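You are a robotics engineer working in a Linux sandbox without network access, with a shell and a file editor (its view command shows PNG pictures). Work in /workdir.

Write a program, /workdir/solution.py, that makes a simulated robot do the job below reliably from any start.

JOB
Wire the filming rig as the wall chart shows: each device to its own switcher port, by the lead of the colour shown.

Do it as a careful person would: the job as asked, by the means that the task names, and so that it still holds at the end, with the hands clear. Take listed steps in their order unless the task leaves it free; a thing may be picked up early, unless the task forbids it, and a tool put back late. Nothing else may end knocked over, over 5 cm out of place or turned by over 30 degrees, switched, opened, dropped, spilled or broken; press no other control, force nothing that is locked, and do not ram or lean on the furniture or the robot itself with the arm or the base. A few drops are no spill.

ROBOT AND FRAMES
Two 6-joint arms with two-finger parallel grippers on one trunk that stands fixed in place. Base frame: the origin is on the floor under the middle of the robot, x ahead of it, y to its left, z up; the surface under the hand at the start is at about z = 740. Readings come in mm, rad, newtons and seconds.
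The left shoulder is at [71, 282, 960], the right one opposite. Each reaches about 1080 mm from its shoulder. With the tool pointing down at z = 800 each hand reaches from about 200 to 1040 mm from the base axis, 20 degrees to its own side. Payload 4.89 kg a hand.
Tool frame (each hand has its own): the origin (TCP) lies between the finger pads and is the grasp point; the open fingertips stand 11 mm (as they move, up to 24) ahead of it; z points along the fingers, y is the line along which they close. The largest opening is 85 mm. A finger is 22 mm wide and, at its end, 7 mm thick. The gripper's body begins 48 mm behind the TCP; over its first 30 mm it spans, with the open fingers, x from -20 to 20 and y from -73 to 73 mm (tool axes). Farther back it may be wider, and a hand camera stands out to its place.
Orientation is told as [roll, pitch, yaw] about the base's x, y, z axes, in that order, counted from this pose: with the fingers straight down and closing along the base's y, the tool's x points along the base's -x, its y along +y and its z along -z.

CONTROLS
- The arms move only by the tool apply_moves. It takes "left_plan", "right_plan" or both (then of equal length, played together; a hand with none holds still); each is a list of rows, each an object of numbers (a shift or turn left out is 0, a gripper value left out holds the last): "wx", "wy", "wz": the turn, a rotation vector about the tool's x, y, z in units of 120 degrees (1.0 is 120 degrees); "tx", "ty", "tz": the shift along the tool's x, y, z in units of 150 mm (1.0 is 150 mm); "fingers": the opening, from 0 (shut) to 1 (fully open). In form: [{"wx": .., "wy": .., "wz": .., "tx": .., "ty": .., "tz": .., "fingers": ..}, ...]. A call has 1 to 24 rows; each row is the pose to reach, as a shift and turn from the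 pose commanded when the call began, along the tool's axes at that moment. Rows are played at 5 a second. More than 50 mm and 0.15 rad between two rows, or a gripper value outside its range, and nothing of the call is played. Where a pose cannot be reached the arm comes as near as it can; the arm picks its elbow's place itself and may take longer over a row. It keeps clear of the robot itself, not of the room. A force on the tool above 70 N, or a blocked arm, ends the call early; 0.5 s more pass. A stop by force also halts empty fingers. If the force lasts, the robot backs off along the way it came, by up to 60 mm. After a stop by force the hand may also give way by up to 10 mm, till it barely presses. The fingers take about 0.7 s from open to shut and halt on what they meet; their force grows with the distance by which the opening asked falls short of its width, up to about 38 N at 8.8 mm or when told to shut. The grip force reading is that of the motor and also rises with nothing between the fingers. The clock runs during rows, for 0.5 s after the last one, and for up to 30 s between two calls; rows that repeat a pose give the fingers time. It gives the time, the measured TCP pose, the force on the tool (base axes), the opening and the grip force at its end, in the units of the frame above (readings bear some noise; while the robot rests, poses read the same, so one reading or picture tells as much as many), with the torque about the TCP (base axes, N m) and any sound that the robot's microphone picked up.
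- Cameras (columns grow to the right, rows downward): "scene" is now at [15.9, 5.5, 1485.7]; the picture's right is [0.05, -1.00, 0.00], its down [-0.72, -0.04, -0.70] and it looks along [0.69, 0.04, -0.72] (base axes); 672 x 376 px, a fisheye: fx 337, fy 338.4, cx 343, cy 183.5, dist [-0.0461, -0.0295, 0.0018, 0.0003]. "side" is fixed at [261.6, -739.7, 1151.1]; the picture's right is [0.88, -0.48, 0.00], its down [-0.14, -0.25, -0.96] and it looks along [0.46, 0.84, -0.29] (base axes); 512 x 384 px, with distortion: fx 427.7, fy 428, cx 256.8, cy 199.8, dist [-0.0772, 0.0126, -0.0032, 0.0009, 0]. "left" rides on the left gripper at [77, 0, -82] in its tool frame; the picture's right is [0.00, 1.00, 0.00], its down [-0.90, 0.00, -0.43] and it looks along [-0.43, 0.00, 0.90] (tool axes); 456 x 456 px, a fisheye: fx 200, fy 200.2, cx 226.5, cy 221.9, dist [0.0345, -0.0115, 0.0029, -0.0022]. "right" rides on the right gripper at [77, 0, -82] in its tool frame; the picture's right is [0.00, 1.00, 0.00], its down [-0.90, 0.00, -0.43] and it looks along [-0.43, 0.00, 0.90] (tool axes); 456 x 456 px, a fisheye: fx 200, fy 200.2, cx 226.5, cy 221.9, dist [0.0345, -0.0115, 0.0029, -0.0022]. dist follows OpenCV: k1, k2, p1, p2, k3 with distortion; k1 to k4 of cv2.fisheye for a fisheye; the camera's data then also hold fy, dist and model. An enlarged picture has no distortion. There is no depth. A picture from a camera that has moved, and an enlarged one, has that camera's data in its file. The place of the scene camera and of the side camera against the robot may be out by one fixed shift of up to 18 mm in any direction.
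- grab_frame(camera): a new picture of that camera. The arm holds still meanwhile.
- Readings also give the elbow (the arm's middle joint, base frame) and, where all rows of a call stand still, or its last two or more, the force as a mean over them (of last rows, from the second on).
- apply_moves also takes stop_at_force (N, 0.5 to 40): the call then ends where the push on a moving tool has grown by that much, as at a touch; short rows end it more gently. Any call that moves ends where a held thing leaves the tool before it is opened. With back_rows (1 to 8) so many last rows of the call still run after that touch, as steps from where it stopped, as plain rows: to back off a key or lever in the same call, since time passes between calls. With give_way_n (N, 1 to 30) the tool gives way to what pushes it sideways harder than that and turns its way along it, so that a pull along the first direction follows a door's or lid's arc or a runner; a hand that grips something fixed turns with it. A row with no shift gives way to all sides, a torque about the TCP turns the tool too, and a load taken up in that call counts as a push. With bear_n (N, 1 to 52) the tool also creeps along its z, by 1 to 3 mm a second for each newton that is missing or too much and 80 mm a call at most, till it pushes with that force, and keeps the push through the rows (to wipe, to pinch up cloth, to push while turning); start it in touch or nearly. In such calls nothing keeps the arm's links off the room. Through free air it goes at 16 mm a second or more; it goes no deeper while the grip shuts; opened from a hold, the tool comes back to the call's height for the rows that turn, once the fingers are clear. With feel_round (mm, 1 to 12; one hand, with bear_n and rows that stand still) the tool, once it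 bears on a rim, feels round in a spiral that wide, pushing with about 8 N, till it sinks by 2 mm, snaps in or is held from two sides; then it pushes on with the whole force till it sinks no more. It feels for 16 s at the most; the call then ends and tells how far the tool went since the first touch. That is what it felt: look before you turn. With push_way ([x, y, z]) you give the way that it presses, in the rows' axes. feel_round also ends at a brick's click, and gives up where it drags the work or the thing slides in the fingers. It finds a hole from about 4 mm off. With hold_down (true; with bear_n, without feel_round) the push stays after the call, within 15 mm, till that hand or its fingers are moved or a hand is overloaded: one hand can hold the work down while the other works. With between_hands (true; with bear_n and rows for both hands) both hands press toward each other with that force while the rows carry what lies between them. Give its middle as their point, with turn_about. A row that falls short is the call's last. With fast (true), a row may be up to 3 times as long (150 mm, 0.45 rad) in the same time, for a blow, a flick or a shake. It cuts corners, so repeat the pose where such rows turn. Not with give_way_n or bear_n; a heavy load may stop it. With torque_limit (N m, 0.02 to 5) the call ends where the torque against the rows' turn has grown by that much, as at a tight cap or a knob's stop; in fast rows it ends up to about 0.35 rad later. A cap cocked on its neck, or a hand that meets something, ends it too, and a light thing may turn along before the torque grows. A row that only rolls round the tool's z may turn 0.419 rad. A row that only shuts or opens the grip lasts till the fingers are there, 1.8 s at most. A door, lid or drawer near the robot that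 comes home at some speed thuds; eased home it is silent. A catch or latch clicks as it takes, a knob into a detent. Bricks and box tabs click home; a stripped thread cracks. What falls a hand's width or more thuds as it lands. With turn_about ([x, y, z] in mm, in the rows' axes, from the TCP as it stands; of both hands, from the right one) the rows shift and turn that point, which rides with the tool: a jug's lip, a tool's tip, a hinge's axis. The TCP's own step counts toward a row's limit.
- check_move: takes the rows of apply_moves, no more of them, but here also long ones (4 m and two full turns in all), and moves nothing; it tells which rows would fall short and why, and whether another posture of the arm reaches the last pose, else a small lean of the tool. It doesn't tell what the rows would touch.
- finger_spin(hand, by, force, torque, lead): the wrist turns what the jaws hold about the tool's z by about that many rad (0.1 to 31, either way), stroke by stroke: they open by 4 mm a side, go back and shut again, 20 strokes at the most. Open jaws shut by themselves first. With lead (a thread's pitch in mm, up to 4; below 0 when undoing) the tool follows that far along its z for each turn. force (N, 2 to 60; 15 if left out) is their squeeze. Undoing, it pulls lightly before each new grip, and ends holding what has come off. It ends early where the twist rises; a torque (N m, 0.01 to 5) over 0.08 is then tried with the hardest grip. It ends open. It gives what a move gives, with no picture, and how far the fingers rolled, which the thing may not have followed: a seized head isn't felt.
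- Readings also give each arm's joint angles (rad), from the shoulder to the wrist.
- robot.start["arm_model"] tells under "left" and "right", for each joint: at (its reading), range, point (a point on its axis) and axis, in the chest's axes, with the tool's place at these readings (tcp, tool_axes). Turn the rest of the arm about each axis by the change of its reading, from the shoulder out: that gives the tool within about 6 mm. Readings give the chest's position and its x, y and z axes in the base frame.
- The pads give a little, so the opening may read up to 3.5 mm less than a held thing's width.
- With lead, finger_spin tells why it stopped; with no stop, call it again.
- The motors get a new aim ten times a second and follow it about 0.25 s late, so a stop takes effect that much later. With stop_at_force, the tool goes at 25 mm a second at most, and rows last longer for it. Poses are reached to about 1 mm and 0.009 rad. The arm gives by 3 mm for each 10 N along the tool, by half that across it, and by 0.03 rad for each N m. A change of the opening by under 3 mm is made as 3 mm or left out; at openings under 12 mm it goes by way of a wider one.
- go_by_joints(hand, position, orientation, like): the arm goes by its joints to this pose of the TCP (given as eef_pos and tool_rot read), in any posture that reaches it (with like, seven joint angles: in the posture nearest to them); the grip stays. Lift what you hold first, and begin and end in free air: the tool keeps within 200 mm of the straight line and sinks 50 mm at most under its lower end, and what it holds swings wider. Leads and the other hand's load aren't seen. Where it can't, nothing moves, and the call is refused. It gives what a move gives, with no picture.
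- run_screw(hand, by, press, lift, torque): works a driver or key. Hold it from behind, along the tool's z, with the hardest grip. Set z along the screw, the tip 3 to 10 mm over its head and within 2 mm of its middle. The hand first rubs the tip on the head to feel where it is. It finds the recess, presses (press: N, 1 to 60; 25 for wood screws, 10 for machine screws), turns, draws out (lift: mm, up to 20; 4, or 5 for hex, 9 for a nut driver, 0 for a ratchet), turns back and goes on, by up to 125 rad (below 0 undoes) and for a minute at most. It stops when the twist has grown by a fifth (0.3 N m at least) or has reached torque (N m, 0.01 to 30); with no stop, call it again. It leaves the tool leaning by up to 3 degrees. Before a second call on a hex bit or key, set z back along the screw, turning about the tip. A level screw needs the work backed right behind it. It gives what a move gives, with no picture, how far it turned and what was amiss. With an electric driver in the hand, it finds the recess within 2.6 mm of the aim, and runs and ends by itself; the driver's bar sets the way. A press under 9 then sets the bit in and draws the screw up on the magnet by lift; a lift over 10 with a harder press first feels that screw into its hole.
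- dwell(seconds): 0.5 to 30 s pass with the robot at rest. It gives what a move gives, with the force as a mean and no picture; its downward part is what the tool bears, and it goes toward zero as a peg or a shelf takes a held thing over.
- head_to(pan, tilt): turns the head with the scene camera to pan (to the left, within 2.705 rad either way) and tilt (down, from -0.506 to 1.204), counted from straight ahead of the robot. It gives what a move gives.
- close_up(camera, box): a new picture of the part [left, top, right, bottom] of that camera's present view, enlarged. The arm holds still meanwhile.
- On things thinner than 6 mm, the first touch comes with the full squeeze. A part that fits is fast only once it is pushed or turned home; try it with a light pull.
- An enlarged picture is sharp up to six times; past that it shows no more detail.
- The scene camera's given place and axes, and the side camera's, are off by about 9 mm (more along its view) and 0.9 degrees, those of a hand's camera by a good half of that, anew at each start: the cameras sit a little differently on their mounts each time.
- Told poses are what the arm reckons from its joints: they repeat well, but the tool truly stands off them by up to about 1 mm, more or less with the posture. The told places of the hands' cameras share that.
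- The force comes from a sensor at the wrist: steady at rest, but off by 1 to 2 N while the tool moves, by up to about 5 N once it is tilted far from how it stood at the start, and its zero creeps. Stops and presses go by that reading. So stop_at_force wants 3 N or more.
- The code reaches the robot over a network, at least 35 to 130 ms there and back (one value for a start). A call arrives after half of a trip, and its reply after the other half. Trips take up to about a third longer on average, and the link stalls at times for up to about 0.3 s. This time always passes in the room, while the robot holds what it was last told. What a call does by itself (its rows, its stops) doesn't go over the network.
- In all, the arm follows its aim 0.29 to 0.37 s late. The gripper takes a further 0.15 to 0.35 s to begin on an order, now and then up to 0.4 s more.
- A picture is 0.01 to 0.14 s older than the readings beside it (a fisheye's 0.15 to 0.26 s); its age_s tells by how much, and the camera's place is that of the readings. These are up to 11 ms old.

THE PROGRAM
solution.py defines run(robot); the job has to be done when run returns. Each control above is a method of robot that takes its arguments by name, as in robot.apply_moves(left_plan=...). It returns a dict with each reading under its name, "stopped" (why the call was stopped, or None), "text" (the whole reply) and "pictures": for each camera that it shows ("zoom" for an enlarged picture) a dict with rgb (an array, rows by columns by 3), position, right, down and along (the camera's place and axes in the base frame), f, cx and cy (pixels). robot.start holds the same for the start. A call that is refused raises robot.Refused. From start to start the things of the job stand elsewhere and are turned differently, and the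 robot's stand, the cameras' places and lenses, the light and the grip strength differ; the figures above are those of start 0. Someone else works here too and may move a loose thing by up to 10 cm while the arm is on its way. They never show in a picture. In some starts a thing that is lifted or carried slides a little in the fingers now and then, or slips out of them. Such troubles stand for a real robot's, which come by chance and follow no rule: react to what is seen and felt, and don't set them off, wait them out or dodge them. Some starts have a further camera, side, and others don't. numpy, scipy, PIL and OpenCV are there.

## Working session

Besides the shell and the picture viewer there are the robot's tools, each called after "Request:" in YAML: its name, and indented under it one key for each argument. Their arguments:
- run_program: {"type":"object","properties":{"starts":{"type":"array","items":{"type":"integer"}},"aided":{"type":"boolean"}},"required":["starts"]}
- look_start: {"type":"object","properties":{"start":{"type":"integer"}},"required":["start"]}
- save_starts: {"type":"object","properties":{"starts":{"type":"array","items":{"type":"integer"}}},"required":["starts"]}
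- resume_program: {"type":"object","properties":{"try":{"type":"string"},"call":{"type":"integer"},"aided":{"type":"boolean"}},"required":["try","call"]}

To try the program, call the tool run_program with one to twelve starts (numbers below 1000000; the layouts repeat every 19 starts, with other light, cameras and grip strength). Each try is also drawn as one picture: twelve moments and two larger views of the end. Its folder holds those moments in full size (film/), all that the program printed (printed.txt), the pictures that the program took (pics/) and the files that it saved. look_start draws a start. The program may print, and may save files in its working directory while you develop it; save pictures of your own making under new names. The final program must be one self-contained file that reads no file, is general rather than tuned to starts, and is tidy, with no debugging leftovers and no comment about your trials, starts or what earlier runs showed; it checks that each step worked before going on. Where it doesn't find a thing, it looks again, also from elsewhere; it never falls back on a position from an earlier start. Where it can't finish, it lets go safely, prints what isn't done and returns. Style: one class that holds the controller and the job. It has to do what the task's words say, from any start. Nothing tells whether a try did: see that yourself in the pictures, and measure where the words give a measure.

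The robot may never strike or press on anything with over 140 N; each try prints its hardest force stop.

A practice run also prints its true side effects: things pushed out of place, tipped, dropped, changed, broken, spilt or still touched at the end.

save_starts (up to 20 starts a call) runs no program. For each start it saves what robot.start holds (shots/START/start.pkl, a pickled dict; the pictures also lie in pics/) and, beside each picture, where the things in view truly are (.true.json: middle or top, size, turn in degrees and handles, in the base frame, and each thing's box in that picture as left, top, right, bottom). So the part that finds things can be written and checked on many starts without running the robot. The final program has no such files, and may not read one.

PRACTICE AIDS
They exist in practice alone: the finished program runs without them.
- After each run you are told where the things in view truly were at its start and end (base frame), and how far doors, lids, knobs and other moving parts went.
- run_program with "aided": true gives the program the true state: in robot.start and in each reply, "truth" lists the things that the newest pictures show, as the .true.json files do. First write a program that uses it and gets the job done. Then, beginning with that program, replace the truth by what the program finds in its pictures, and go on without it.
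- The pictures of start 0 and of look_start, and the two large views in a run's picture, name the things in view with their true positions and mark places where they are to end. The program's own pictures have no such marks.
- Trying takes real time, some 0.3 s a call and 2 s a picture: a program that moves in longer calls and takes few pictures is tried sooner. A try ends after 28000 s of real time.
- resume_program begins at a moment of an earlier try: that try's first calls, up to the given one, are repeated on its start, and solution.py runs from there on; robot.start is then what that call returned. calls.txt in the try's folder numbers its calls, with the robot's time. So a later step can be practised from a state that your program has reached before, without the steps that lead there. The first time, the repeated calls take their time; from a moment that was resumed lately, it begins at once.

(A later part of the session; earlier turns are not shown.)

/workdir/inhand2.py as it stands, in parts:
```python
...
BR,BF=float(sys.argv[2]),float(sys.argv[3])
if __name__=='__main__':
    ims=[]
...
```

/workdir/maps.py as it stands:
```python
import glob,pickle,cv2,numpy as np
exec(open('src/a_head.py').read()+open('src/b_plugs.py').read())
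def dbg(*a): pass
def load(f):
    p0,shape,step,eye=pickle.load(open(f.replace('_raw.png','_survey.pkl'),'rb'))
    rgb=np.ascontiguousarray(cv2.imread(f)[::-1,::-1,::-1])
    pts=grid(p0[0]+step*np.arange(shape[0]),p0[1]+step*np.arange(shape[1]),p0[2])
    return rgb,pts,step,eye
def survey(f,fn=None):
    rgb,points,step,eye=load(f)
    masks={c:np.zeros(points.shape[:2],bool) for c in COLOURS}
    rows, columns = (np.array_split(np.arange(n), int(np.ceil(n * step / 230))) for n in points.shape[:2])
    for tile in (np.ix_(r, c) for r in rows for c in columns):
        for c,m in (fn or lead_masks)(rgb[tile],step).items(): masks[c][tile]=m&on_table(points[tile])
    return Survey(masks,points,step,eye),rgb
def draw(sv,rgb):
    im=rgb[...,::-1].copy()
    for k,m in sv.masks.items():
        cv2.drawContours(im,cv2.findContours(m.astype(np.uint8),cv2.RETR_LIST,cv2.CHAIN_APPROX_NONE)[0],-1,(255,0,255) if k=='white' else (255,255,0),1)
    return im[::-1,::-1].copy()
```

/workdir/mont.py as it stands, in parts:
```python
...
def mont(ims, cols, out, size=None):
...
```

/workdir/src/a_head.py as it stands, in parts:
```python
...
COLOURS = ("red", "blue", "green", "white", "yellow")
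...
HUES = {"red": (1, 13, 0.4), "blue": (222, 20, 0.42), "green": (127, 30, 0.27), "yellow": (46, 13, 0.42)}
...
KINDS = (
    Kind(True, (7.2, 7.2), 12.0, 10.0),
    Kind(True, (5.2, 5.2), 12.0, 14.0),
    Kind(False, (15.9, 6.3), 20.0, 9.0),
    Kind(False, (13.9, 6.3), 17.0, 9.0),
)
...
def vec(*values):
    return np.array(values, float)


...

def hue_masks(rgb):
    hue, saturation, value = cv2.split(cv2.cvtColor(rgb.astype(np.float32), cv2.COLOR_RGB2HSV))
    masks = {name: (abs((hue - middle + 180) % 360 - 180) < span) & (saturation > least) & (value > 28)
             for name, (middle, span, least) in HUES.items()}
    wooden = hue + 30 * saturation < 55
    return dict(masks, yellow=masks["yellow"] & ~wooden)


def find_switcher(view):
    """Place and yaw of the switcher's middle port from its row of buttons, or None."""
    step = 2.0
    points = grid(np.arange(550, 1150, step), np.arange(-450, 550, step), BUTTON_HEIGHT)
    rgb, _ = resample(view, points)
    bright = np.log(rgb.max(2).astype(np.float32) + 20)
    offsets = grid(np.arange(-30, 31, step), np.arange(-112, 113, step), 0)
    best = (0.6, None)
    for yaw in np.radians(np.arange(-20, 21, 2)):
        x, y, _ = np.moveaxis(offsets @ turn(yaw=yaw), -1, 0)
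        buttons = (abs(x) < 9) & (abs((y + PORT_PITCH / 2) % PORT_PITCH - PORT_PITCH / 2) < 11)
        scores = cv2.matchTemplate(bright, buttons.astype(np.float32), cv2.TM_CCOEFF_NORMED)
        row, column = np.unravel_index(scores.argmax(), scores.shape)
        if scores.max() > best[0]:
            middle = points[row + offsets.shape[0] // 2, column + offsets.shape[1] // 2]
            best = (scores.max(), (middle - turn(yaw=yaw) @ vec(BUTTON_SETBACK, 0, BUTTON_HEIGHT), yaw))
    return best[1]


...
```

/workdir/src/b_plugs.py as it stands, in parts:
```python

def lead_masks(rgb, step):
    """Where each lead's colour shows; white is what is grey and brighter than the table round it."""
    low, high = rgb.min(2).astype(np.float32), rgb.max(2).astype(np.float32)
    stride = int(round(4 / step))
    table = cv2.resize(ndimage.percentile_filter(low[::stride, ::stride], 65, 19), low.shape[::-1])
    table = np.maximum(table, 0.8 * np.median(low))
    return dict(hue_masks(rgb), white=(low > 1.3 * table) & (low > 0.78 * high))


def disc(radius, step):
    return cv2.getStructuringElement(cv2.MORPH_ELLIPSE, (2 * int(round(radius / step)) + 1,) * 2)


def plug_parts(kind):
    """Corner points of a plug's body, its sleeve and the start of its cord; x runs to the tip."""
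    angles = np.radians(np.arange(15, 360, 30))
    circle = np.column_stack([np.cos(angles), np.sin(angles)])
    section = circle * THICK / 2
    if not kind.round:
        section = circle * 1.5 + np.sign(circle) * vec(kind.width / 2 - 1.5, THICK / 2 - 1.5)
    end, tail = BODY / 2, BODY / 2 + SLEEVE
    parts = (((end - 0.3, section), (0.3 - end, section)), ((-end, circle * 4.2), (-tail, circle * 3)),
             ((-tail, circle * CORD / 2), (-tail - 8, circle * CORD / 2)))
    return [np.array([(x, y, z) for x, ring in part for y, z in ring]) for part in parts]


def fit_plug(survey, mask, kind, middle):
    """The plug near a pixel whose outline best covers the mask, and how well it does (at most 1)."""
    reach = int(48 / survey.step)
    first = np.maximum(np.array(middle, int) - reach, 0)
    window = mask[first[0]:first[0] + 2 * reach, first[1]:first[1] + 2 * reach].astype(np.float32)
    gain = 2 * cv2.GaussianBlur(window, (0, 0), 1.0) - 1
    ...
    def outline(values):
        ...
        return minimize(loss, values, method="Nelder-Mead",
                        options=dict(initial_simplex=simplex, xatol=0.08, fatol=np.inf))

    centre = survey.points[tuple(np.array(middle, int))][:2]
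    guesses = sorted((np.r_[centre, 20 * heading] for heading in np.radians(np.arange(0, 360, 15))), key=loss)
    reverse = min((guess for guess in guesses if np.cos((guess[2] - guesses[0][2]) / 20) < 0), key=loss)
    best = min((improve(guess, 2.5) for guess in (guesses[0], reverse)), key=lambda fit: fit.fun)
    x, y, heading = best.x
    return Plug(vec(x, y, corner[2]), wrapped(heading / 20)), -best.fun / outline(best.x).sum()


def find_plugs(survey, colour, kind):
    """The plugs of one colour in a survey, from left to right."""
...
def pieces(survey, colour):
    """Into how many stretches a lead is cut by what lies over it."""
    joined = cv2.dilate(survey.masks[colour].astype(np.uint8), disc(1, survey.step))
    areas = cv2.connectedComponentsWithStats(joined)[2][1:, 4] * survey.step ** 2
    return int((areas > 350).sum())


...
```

View /workdir/v/f3.png

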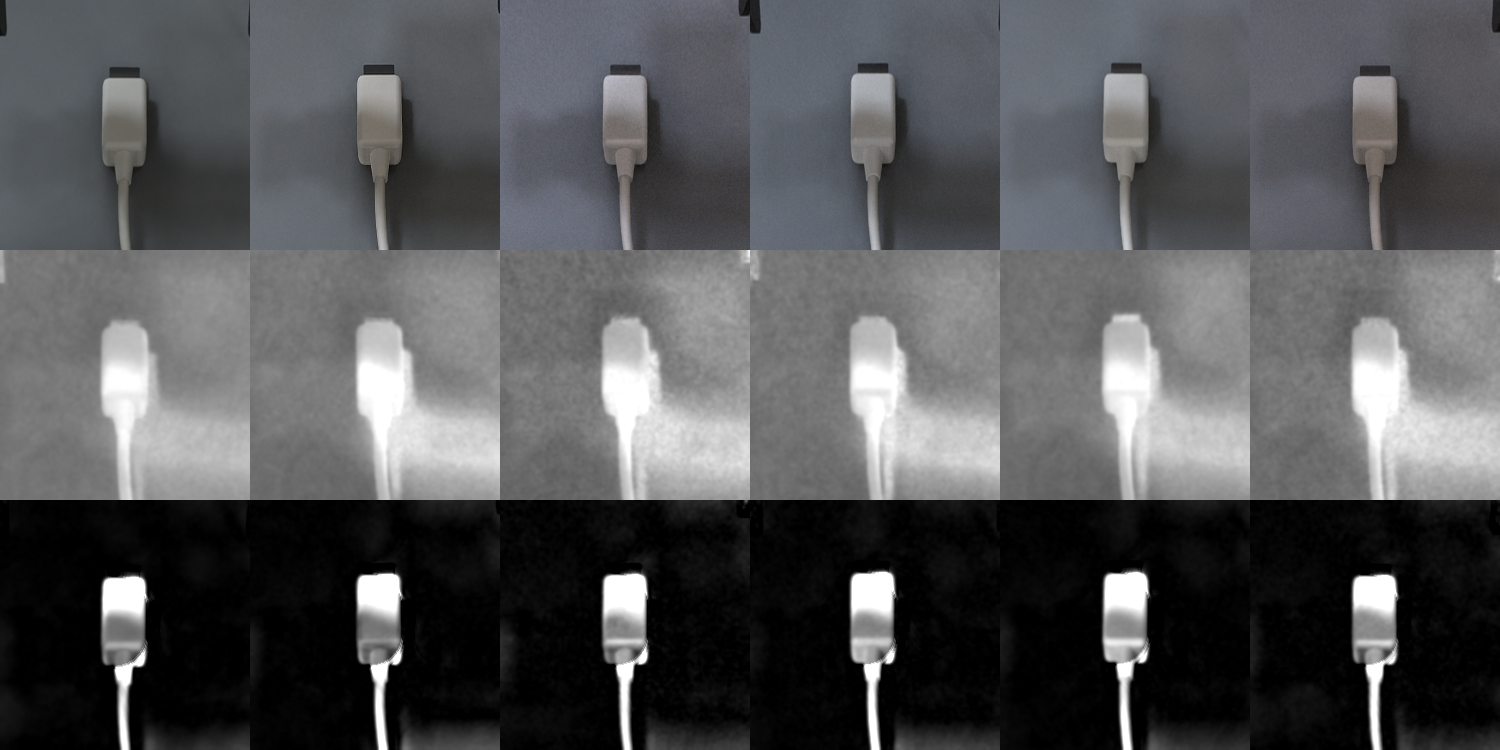

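```bash
cd /workdir && python - <<'EOF'
from maps import *
np.set_printoptions(precision=2,suppress=True,linewidth=200)
for d in sorted(glob.glob('runs/01[12]_*')):
    fs=sorted(glob.glob(d+'/keep/*_raw.png'),key=lambda f:int(f.split('/')[-1].split('_')[0]))
    rgb,pts,step,eye=load(fs[0])
    h,s,v=cv2.split(cv2.cvtColor(rgb.astype(np.float32),cv2.COLOR_RGB2HSV))
    sc=h+30*s
    y=(abs(h-46)<13)&(s>0.42)&(pts[...,1]<350)&(pts[...,0]>-295)
    y=cv2.erode(cv2.morphologyEx(y.astype(np.uint8),cv2.MORPH_CLOSE,np.ones((3,3))),np.ones((5,5)))>0
    w=np.log((rgb[...,0]+3.)/(rgb[...,2]+3.))
    out=[]
    for f in fs:
        r2,p2,st,_=load(f)
        if st>0.5 and p2[0,-1,1]>600:
            h2,s2,v2=cv2.split(cv2.cvtColor(r2.astype(np.float32),cv2.COLOR_RGB2HSV))
            m=(p2[...,1]>385)&(abs(h2-30)<25)&(s2<0.68)&(s2>0.15)
            out=[np.percentile((h2+30*s2)[m],[50,99.5]),np.percentile(h2[m],[50,99.5]),np.percentile(s2[m],[1,50,99.5]),np.median(np.log((r2[...,0]+3.)/(r2[...,2]+3.))[m]).round(2)]; break
    print(d[9:],'Y sc',np.percentile(sc[y],[3,50]),'h',np.percentile(h[y],[3,50]).round(),'s',np.percentile(s[y],[3,50]),'bench w',np.median(w).round(2),'| wood',*out)
EOF
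```

```text
start1 Y sc [57.65 68.41] h [41. 44.] s [0.53 0.81] bench w -0.12 | wood [40.81 44.76] [31.2  35.56] [0.24 0.32 0.39] 0.37
start13 Y sc [65.62 70.12] h [43. 45.] s [0.7  0.84] bench w -0.06 | wood [45.4 59.2] [35.09 44.35] [0.27 0.34 0.61] 0.41
start7 Y sc [60.06 69.59] h [42. 44.] s [0.6  0.84] bench w -0.03 | wood [44.94 47.73] [33.46 37.  ] [0.31 0.38 0.44] 0.46
start9 Y sc [63.56 68.75] h [43. 44.] s [0.66 0.81] bench w -0.08 | wood [41.82 44.76] [31.7 34.5] [0.27 0.34 0.41] 0.4
start19 Y sc [63.86 68.24] h [42. 44.] s [0.69 0.82] bench w -0.06 | wood [41.84 49.23] [31.53 36.72] [0.29 0.35 0.54] 0.42
start21 Y sc [59.08 67.44] h [40. 43.] s [0.61 0.82] bench w -0.05 | wood [42.88 48.18] [31.64 37.36] [0.3  0.37 0.57] 0.46
start22 Y sc [60.15 66.85] h [40. 42.] s [0.67 0.82] bench w -0.02 | wood [39.51 42.34] [28.18 30.86] [0.31 0.38 0.44] 0.46
start23 Y sc [58.76 65.18] h [38. 40.] s [0.68 0.84] bench w 0.05 | wood [40.01 46.36] [27.27 32.34] [0.35 0.42 0.56] 0.53
start24 Y sc [59.74 70.72] h [43. 45.] s [0.54 0.84] bench w -0.08 | wood [46.71 49.54] [36.25 39.55] [0.28 0.35 0.42] 0.42
start25 Y sc [63.4  72.45] h [47. 48.] s [0.48 0.8 ] bench w -0.18 | wood [49.73 53.13] [41.74 46.15] [0.2  0.27 0.35] 0.3
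start27 Y sc [56.8  67.72] h [40. 43.] s [0.54 0.82] bench w -0.1 | wood [39.3 54.1] [29.33 39.45] [0.25 0.33 0.6 ] 0.39
start29 Y sc [58.26 68.65] h [42. 43.] s [0.52 0.81] bench w -0.12 | wood [42.64 45.79] [33.33 36.73] [0.24 0.31 0.4 ] 0.36
start30 Y sc [53.78 66.59] h [37. 41.] s [0.55 0.85] bench w -0.01 | wood [39.5  43.59] [27.78 31.94] [0.3  0.39 0.46] 0.48
start31 Y sc [58.72 69.31] h [42. 44.] s [0.56 0.82] bench w -0.11 | wood [42.16 46.95] [32.2 37.5] [0.25 0.33 0.4 ] 0.39
start33 Y sc [57.37 68.51] h [41. 43.] s [0.55 0.83] bench w -0.04 | wood [43.29 46.16] [32.38 35.36] [0.29 0.36 0.43] 0.44
start34 Y sc [56.22 67.36] h [39. 42.] s [0.57 0.83] bench w -0.06 | wood [40.11 44.19] [29.41 33.56] [0.28 0.36 0.43] 0.43
```

```bash
cd /workdir && cp src/a_head.py v/a_old.py && cp src/b_plugs.py v/b_old.py && python - <<'EOF'
def sub(path, old, new):
    s=open(path).read(); assert s.count(old)==1,(old,s.count(old)); open(path,'w').write(s.replace(old,new))
s=open('src/a_head.py').read()
a=s.index('def hue_masks(rgb):'); b=s.index('def find_switcher')
sub('src/a_head.py',s[a:b],'''def goldenness(rgb):
    """A measure that is higher for yellow than for wood, in light as in shade."""
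    hue, saturation, _ = cv2.split(cv2.cvtColor(rgb.astype(np.float32), cv2.COLOR_RGB2HSV))
    return hue + 30 * saturation


def hue_masks(rgb, wood=46):
    hue, saturation, value = cv2.split(cv2.cvtColor(rgb.astype(np.float32), cv2.COLOR_RGB2HSV))
    masks = {name: (abs((hue - middle + 180) % 360 - 180) < span) & (saturation > least) & (value > 28)
             for name, (middle, span, least) in HUES.items()}
    return dict(masks, yellow=masks["yellow"] & (goldenness(rgb) > wood + 8))


''')
s=open('src/b_plugs.py').read()
a=s.index('def lead_masks'); b=s.index('def plug_parts')
sub('src/b_plugs.py',s[a:b],'''def disc(radius, step):
    return cv2.getStructuringElement(cv2.MORPH_ELLIPSE, (2 * int(round(radius / step)) + 1,) * 2)


def lead_masks(rgb, step):
    """Where each lead's colour shows. White is grey and brighter than the table, or than the shade it lies in."""
    def table(values, percentile=50):
        stride = int(round(4 / step))
        return cv2.resize(ndimage.percentile_filter(values[::stride, ::stride], percentile, 19), values.shape[::-1])

    low, high = rgb.min(2).astype(np.float32), rgb.max(2).astype(np.float32)
    smooth = cv2.GaussianBlur(rgb.astype(np.float32), (0, 0), 0.5 / step) + 3
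    warmth = np.log(smooth[..., 0] / smooth[..., 2])
    wooden = table(warmth) > 0.2
    lit = low > 1.3 * np.maximum(table(low, 65), 0.8 * np.median(low))
    shade = np.maximum(cv2.morphologyEx(smooth.min(2), cv2.MORPH_OPEN, disc(13, step)), 0.45 * np.median(low))
    shaded = (low > 1.25 * shade) & (wooden | (warmth > table(warmth) + 0.07))
    masks = hue_masks(rgb, np.where(wooden, table(goldenness(rgb)), 42))
    return dict(masks, white=(lit | shaded) & (low > 0.76 * high))


''')
EOF
cat > cmpmask.py <<'EOF'
from maps import *
import sys,mont,random
old={}; exec(open('v/a_old.py').read()+open('v/b_old.py').read(),old)
key=lambda f:int(f.split('/')[-1].split('_')[0])
K={'yellow':KINDS[2],'white':KINDS[3],'green':KINDS[1],'blue':KINDS[2],'red':KINDS[0]}
from multiprocessing import Pool
def one(f):
    a,rgb=survey(f,old['lead_masks']); b,_=survey(f)
    msg=[]
    for c in ('white','yellow'):
        pa,pb=find_plugs(a,c,K[c]),find_plugs(b,c,K[c])
        if len(pa)!=len(pb): msg.append('%s n %d>%d'%(c,len(pa),len(pb)))
        else:
            for p,q in zip(pa,pb):
                d=np.linalg.norm(p.place-q.place)
                if d>(1.0 if a.step<.5 else 2.5): msg.append('%s d %.1f'%(c,d))
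        if a.step>.5 and pieces(a,c)!=pieces(b,c): msg.append('%s pieces %d>%d'%(c,pieces(a,c),pieces(b,c)))
    return f,msg,a.step
if __name__=='__main__':
    fs=[]
    for d in sorted(glob.glob('runs/01[12]_*')):
        g=sorted(glob.glob(d+'/keep/*_raw.png'),key=key); fs+=g[:int(sys.argv[1])]
    R=Pool(2).map(one,fs)
    bad=[(f,m,s) for f,m,s in R if m]
    print(len(fs),len(bad))
    for f,m,s in bad: print(f[9:].replace('/keep/',' ')[:-8],s,m,end=' | ')
    pickle.dump(bad,open('/tmp/bad.pkl','wb'))
EOF
time python cmpmask.py 24
```

```text
384 75
start1 050 0.8 ['white pieces 2>3'] | start1 142 0.4 ['white d 1.5'] | start1 148 0.4 ['white d 1.1'] | start1 150 0.4 ['white d 1.5'] | start1 236 0.8 ['white pieces 1>2'] | start1 300 0.8 ['white pieces 0>1'] | start1 311 0.8 ['white pieces 0>1'] | start13 050 0.8 ['white d 3.3', 'white pieces 1>2'] | start13 080 0.8 ['white d 2.9', 'white pieces 1>3'] | start13 110 0.8 ['white pieces 1>2'] | start13 140 0.8 ['white pieces 0>2'] | start13 269 0.8 ['white d 3.7'] | start7 088 0.4 ['white d 1.9'] | start7 090 0.4 ['white d 1.9'] | start7 177 0.8 ['white pieces 0>1'] | start7 259 0.8 ['white pieces 1>2'] | start7 312 0.8 ['white pieces 0>1'] | start9 052 0.4 ['white d 1.5'] | start19 050 0.8 ['white pieces 2>3'] | start19 188 0.4 ['white d 2.2'] | start19 248 0.8 ['white pieces 1>2'] | start21 084 0.4 ['white d 1.3'] | start21 179 0.4 ['white d 22.3'] | start22 130 0.4 ['white d 1.1'] | start23 109 0.4 ['white d 2.9'] | start24 130 0.4 ['white d 1.3'] | start24 263 0.4 ['white n 0>1'] | start24 270 0.4 ['white n 0>1'] | start24 277 0.4 ['white n 0>1'] | start25 050 0.8 ['white pieces 1>2'] | start25 076 0.8 ['white pieces 1>2'] | start25 128 0.8 ['white pieces 1>2'] | start25 130 0.4 ['white d 1.3'] | start25 162 0.8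 ['white pieces 0>1'] | start25 193 0.8 ['white pieces 0>1'] | start25 220 0.8 ['white d 5.3'] | start25 283 0.8 ['white pieces 1>2'] | start25 286 0.4 ['white n 0>1'] | start25 292 0.8 ['white pieces 1>2'] | start25 295 0.4 ['white n 0>1'] | start27 050 0.8 ['white pieces 1>3'] | start29 050 0.8 ['white pieces 1>3'] | start29 249 0.8 ['white d 2.8'] | start29 278 0.4 ['white n 0>1'] | start29 287 0.4 ['white n 0>1'] | start29 296 0.4 ['white n 0>1'] | start30 050 0.8 ['yellow n 1>2'] | start30 076 0.8 ['yellow n 1>2'] | start30 102 0.8 ['yellow n 1>2'] | start30 104 0.4 ['white d 3.2'] | start30 112 0.4 ['white d 1.0'] | start30 125 0.8 ['white n 1>2', 'yellow n 1>2'] | start30 140 0.8 ['yellow n 1>2'] | start30 155 0.8 ['white n 1>2', 'yellow n 1>2'] | start30 180 0.8 ['yellow n 1>2'] | start30 182 0.4 ['white d 1.0'] | start30 206 0.8 ['yellow n 1>2'] | start31 050 0.8 ['white d 2.9'] | start31 076 0.8 ['white d 3.2'] | start31 102 0.8 ['white d 2.8'] | start31 104 0.4 ['yellow d 2.1'] | start31 128 0.8 ['white d 2.6'] | start31 147 0.4 ['white d 1.3'] | start31 177 0.8 ['white pieces 0>1'] | start31 297 0.4 ['white n 0>1'] | start31 303 0.8 ['white d 2.9'] | start31 306 0.4 ['white n 0>1'] | start33 052 0.4 ['white d 7.1'] | start33 130 0.4 ['white d 1.0'] | start34 052 0.4 ['white d 9.2'] | start34 260 0.8 ['white d 2.6'] | start34 262 0.4 ['white n 0>1'] | start34 269 0.4 ['white n 0>1'] | start34 276 0.4 ['white n 0>1'] | start34 281 0.8 ['white d 2.7'] | <string>:322: RuntimeWarning: invalid value encountered in scalar divide

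real	0m47.149s
user	1m30.995s
sys	0m0.772s
```

```bash
cd /workdir && cat > showmap.py <<'EOF'
from maps import *
import sys,mont
K={'yellow':KINDS[2],'white':KINDS[3],'green':KINDS[1],'blue':KINDS[2],'red':KINDS[0]}
def show(spec):
    r,s,n=spec.split(':')
    sv,rgb=survey('runs/%s_start%s/keep/%03d_raw.png'%(r,s,int(n)))
    im=draw(sv,rgb); H,W=im.shape[:2]
    for c in COLOURS:
        for p in find_plugs(sv,c,K[c]):
            q=(p.place-sv.points[0,0])[:2]/sv.step; e=q+15/sv.step*vec(np.cos(p.heading),np.sin(p.heading))
            cv2.arrowedLine(im,(int(W-1-q[1]),int(H-1-q[0])),(int(W-1-e[1]),int(H-1-e[0])),(0,0,0),1)
    cv2.putText(im,spec,(3,H-6),0,0.45,(255,255,255),1)
    return im
if __name__=='__main__':
    mont.mont([show(s) for s in sys.argv[3:]],int(sys.argv[2]),sys.argv[1])
EOF
python showmap.py v/f2.png 2 012:27:50 011:13:80 012:29:50 011:13:140 && python showmap.py v/f3.png 8 011:7:88 012:19:188 012:23:109 012:30:104 012:33:52 012:34:52 012:24:263 012:34:262 011:1:142 012:21:179 012:31:104 012:25:286 012:29:278 012:31:147 012:24:130 011:9:52
```

```text
(no output)
```

View /workdir/v/f2.png

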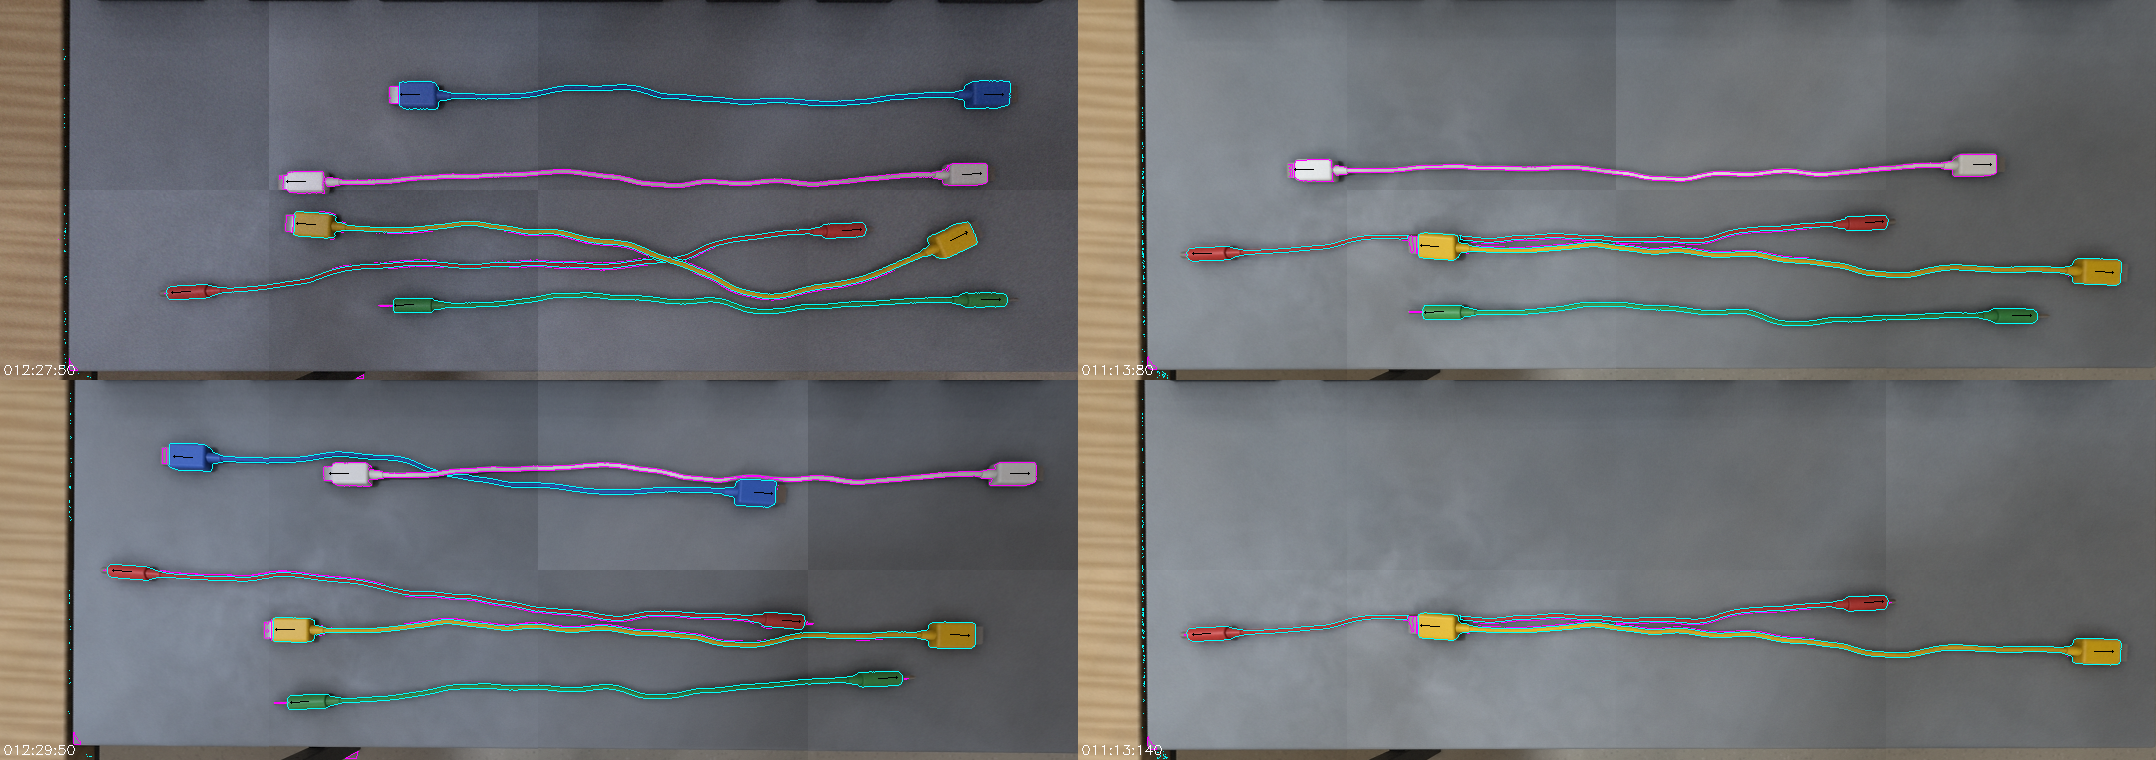

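View /workdir/v/f3.png

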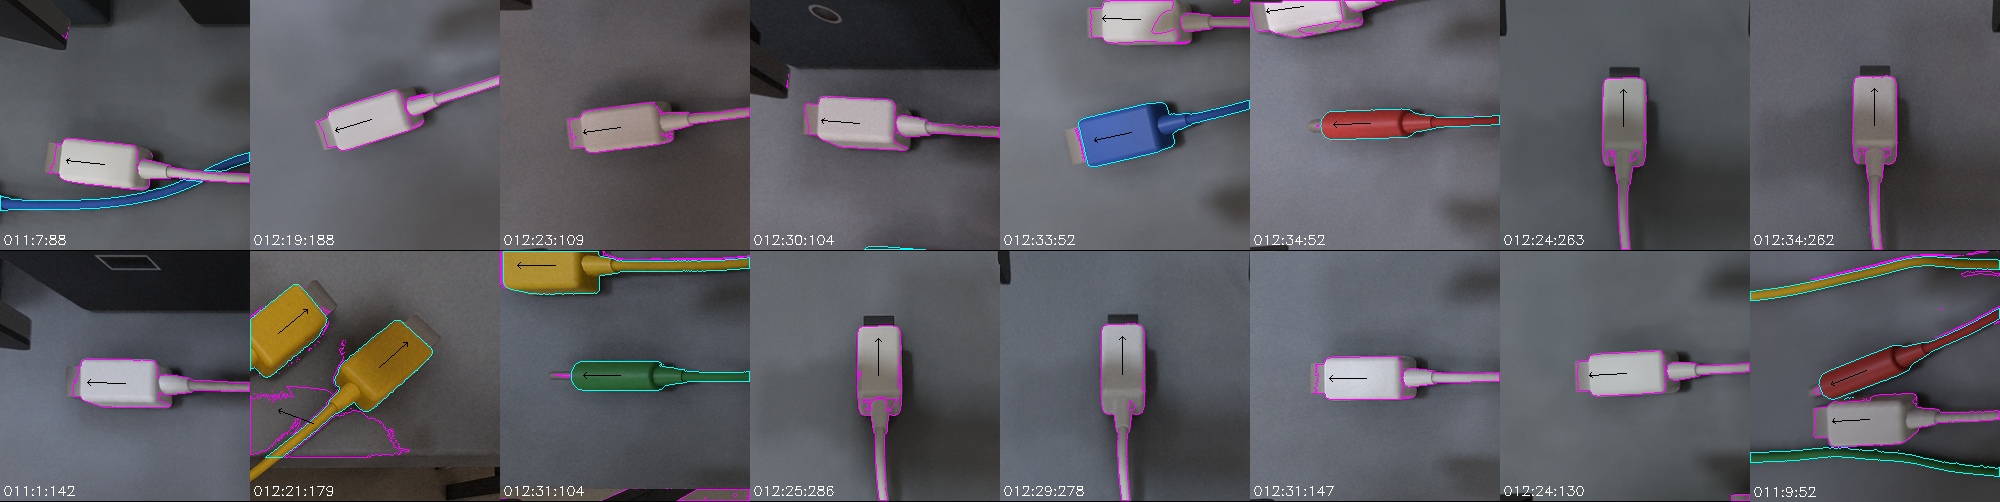

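```bash
cd /workdir && python - <<'EOF'
def sub(path, old, new):
    s=open(path).read(); assert s.count(old)==1,(old,s.count(old)); open(path,'w').write(s.replace(old,new))
s=open('src/b_plugs.py').read()
a=s.index('    lit = low >'); b=s.index('def plug_parts')
sub('src/b_plugs.py',s[a:b],'''    masks = hue_masks(rgb, np.where(wooden, table(goldenness(rgb)), 42))
    fringes = cv2.dilate(np.any(list(masks.values()), 0).astype(np.uint8), disc(2.5, step)) > 0
    lit = np.maximum(table(low, 65), 0.8 * np.median(low))
    shade = np.maximum(cv2.morphologyEx(smooth.min(2), cv2.MORPH_OPEN, disc(13, step)), 0.5 * lit)
    shaded = (shade < 0.87 * lit) & (low > 1.25 * shade) & (wooden | (warmth > table(warmth) + 0.12)) & ~fringes
    return dict(masks, white=((low > 1.3 * lit) | shaded) & (low > 0.77 * high))


''')
sub('src/b_plugs.py','-best.fun / outline(best.x).sum()','-best.fun / max(outline(best.x).sum(), 1)')
EOF
python cmpmask.py 24 && python showmap.py v/f3.png 8 011:7:88 012:19:188 012:23:109 012:30:104 012:33:52 012:34:52 012:24:263 012:34:262 011:1:142 012:21:179 012:27:$(ls runs/012_start27/keep | grep -E '^3[01]._raw' | sed -n 2p | cut -c1-3) 012:25:286 012:29:278 012:31:297 012:24:130 011:9:52
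```

```text
384 28
start13 269 0.8 ['white d 2.9'] | start21 179 0.4 ['white d 3.8'] | start24 263 0.4 ['white n 0>1'] | start24 270 0.4 ['white n 0>1'] | start24 277 0.4 ['white n 0>1'] | start25 220 0.8 ['white d 5.3'] | start25 286 0.4 ['white n 0>1'] | start25 295 0.4 ['white n 0>1'] | start29 278 0.4 ['white n 0>1'] | start29 287 0.4 ['white n 0>1'] | start29 296 0.4 ['white n 0>1'] | start30 050 0.8 ['yellow n 1>2'] | start30 076 0.8 ['yellow n 1>2'] | start30 102 0.8 ['yellow n 1>2'] | start30 104 0.4 ['white d 3.5'] | start30 125 0.8 ['white n 1>2', 'yellow n 1>2'] | start30 140 0.8 ['yellow n 1>2'] | start30 155 0.8 ['white n 1>2', 'yellow n 1>2'] | start30 180 0.8 ['yellow n 1>2'] | start30 206 0.8 ['yellow n 1>2'] | start31 104 0.4 ['yellow d 2.1'] | start31 297 0.4 ['white n 0>1'] | start31 306 0.4 ['white n 0>1'] | start33 052 0.4 ['white d 6.9'] | start34 052 0.4 ['white d 9.3'] | start34 262 0.4 ['white n 0>1'] | start34 269 0.4 ['white n 0>1'] | start34 276 0.4 ['white n 0>1'] | Traceback (most recent call last):
  File "/workdir/showmap.py", line 15, in <module>
    mont.mont([show(s) for s in sys.argv[3:]],int(sys.argv[2]),sys.argv[1])
               ~~~~^^^
  File "/workdir/showmap.py", line 6, in show
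    sv,rgb=survey('runs/%s_start%s/keep/%03d_raw.png'%(r,s,int(n)))
                                                           ~~~^^^
ValueError: invalid literal for int() with base 10: ''
```

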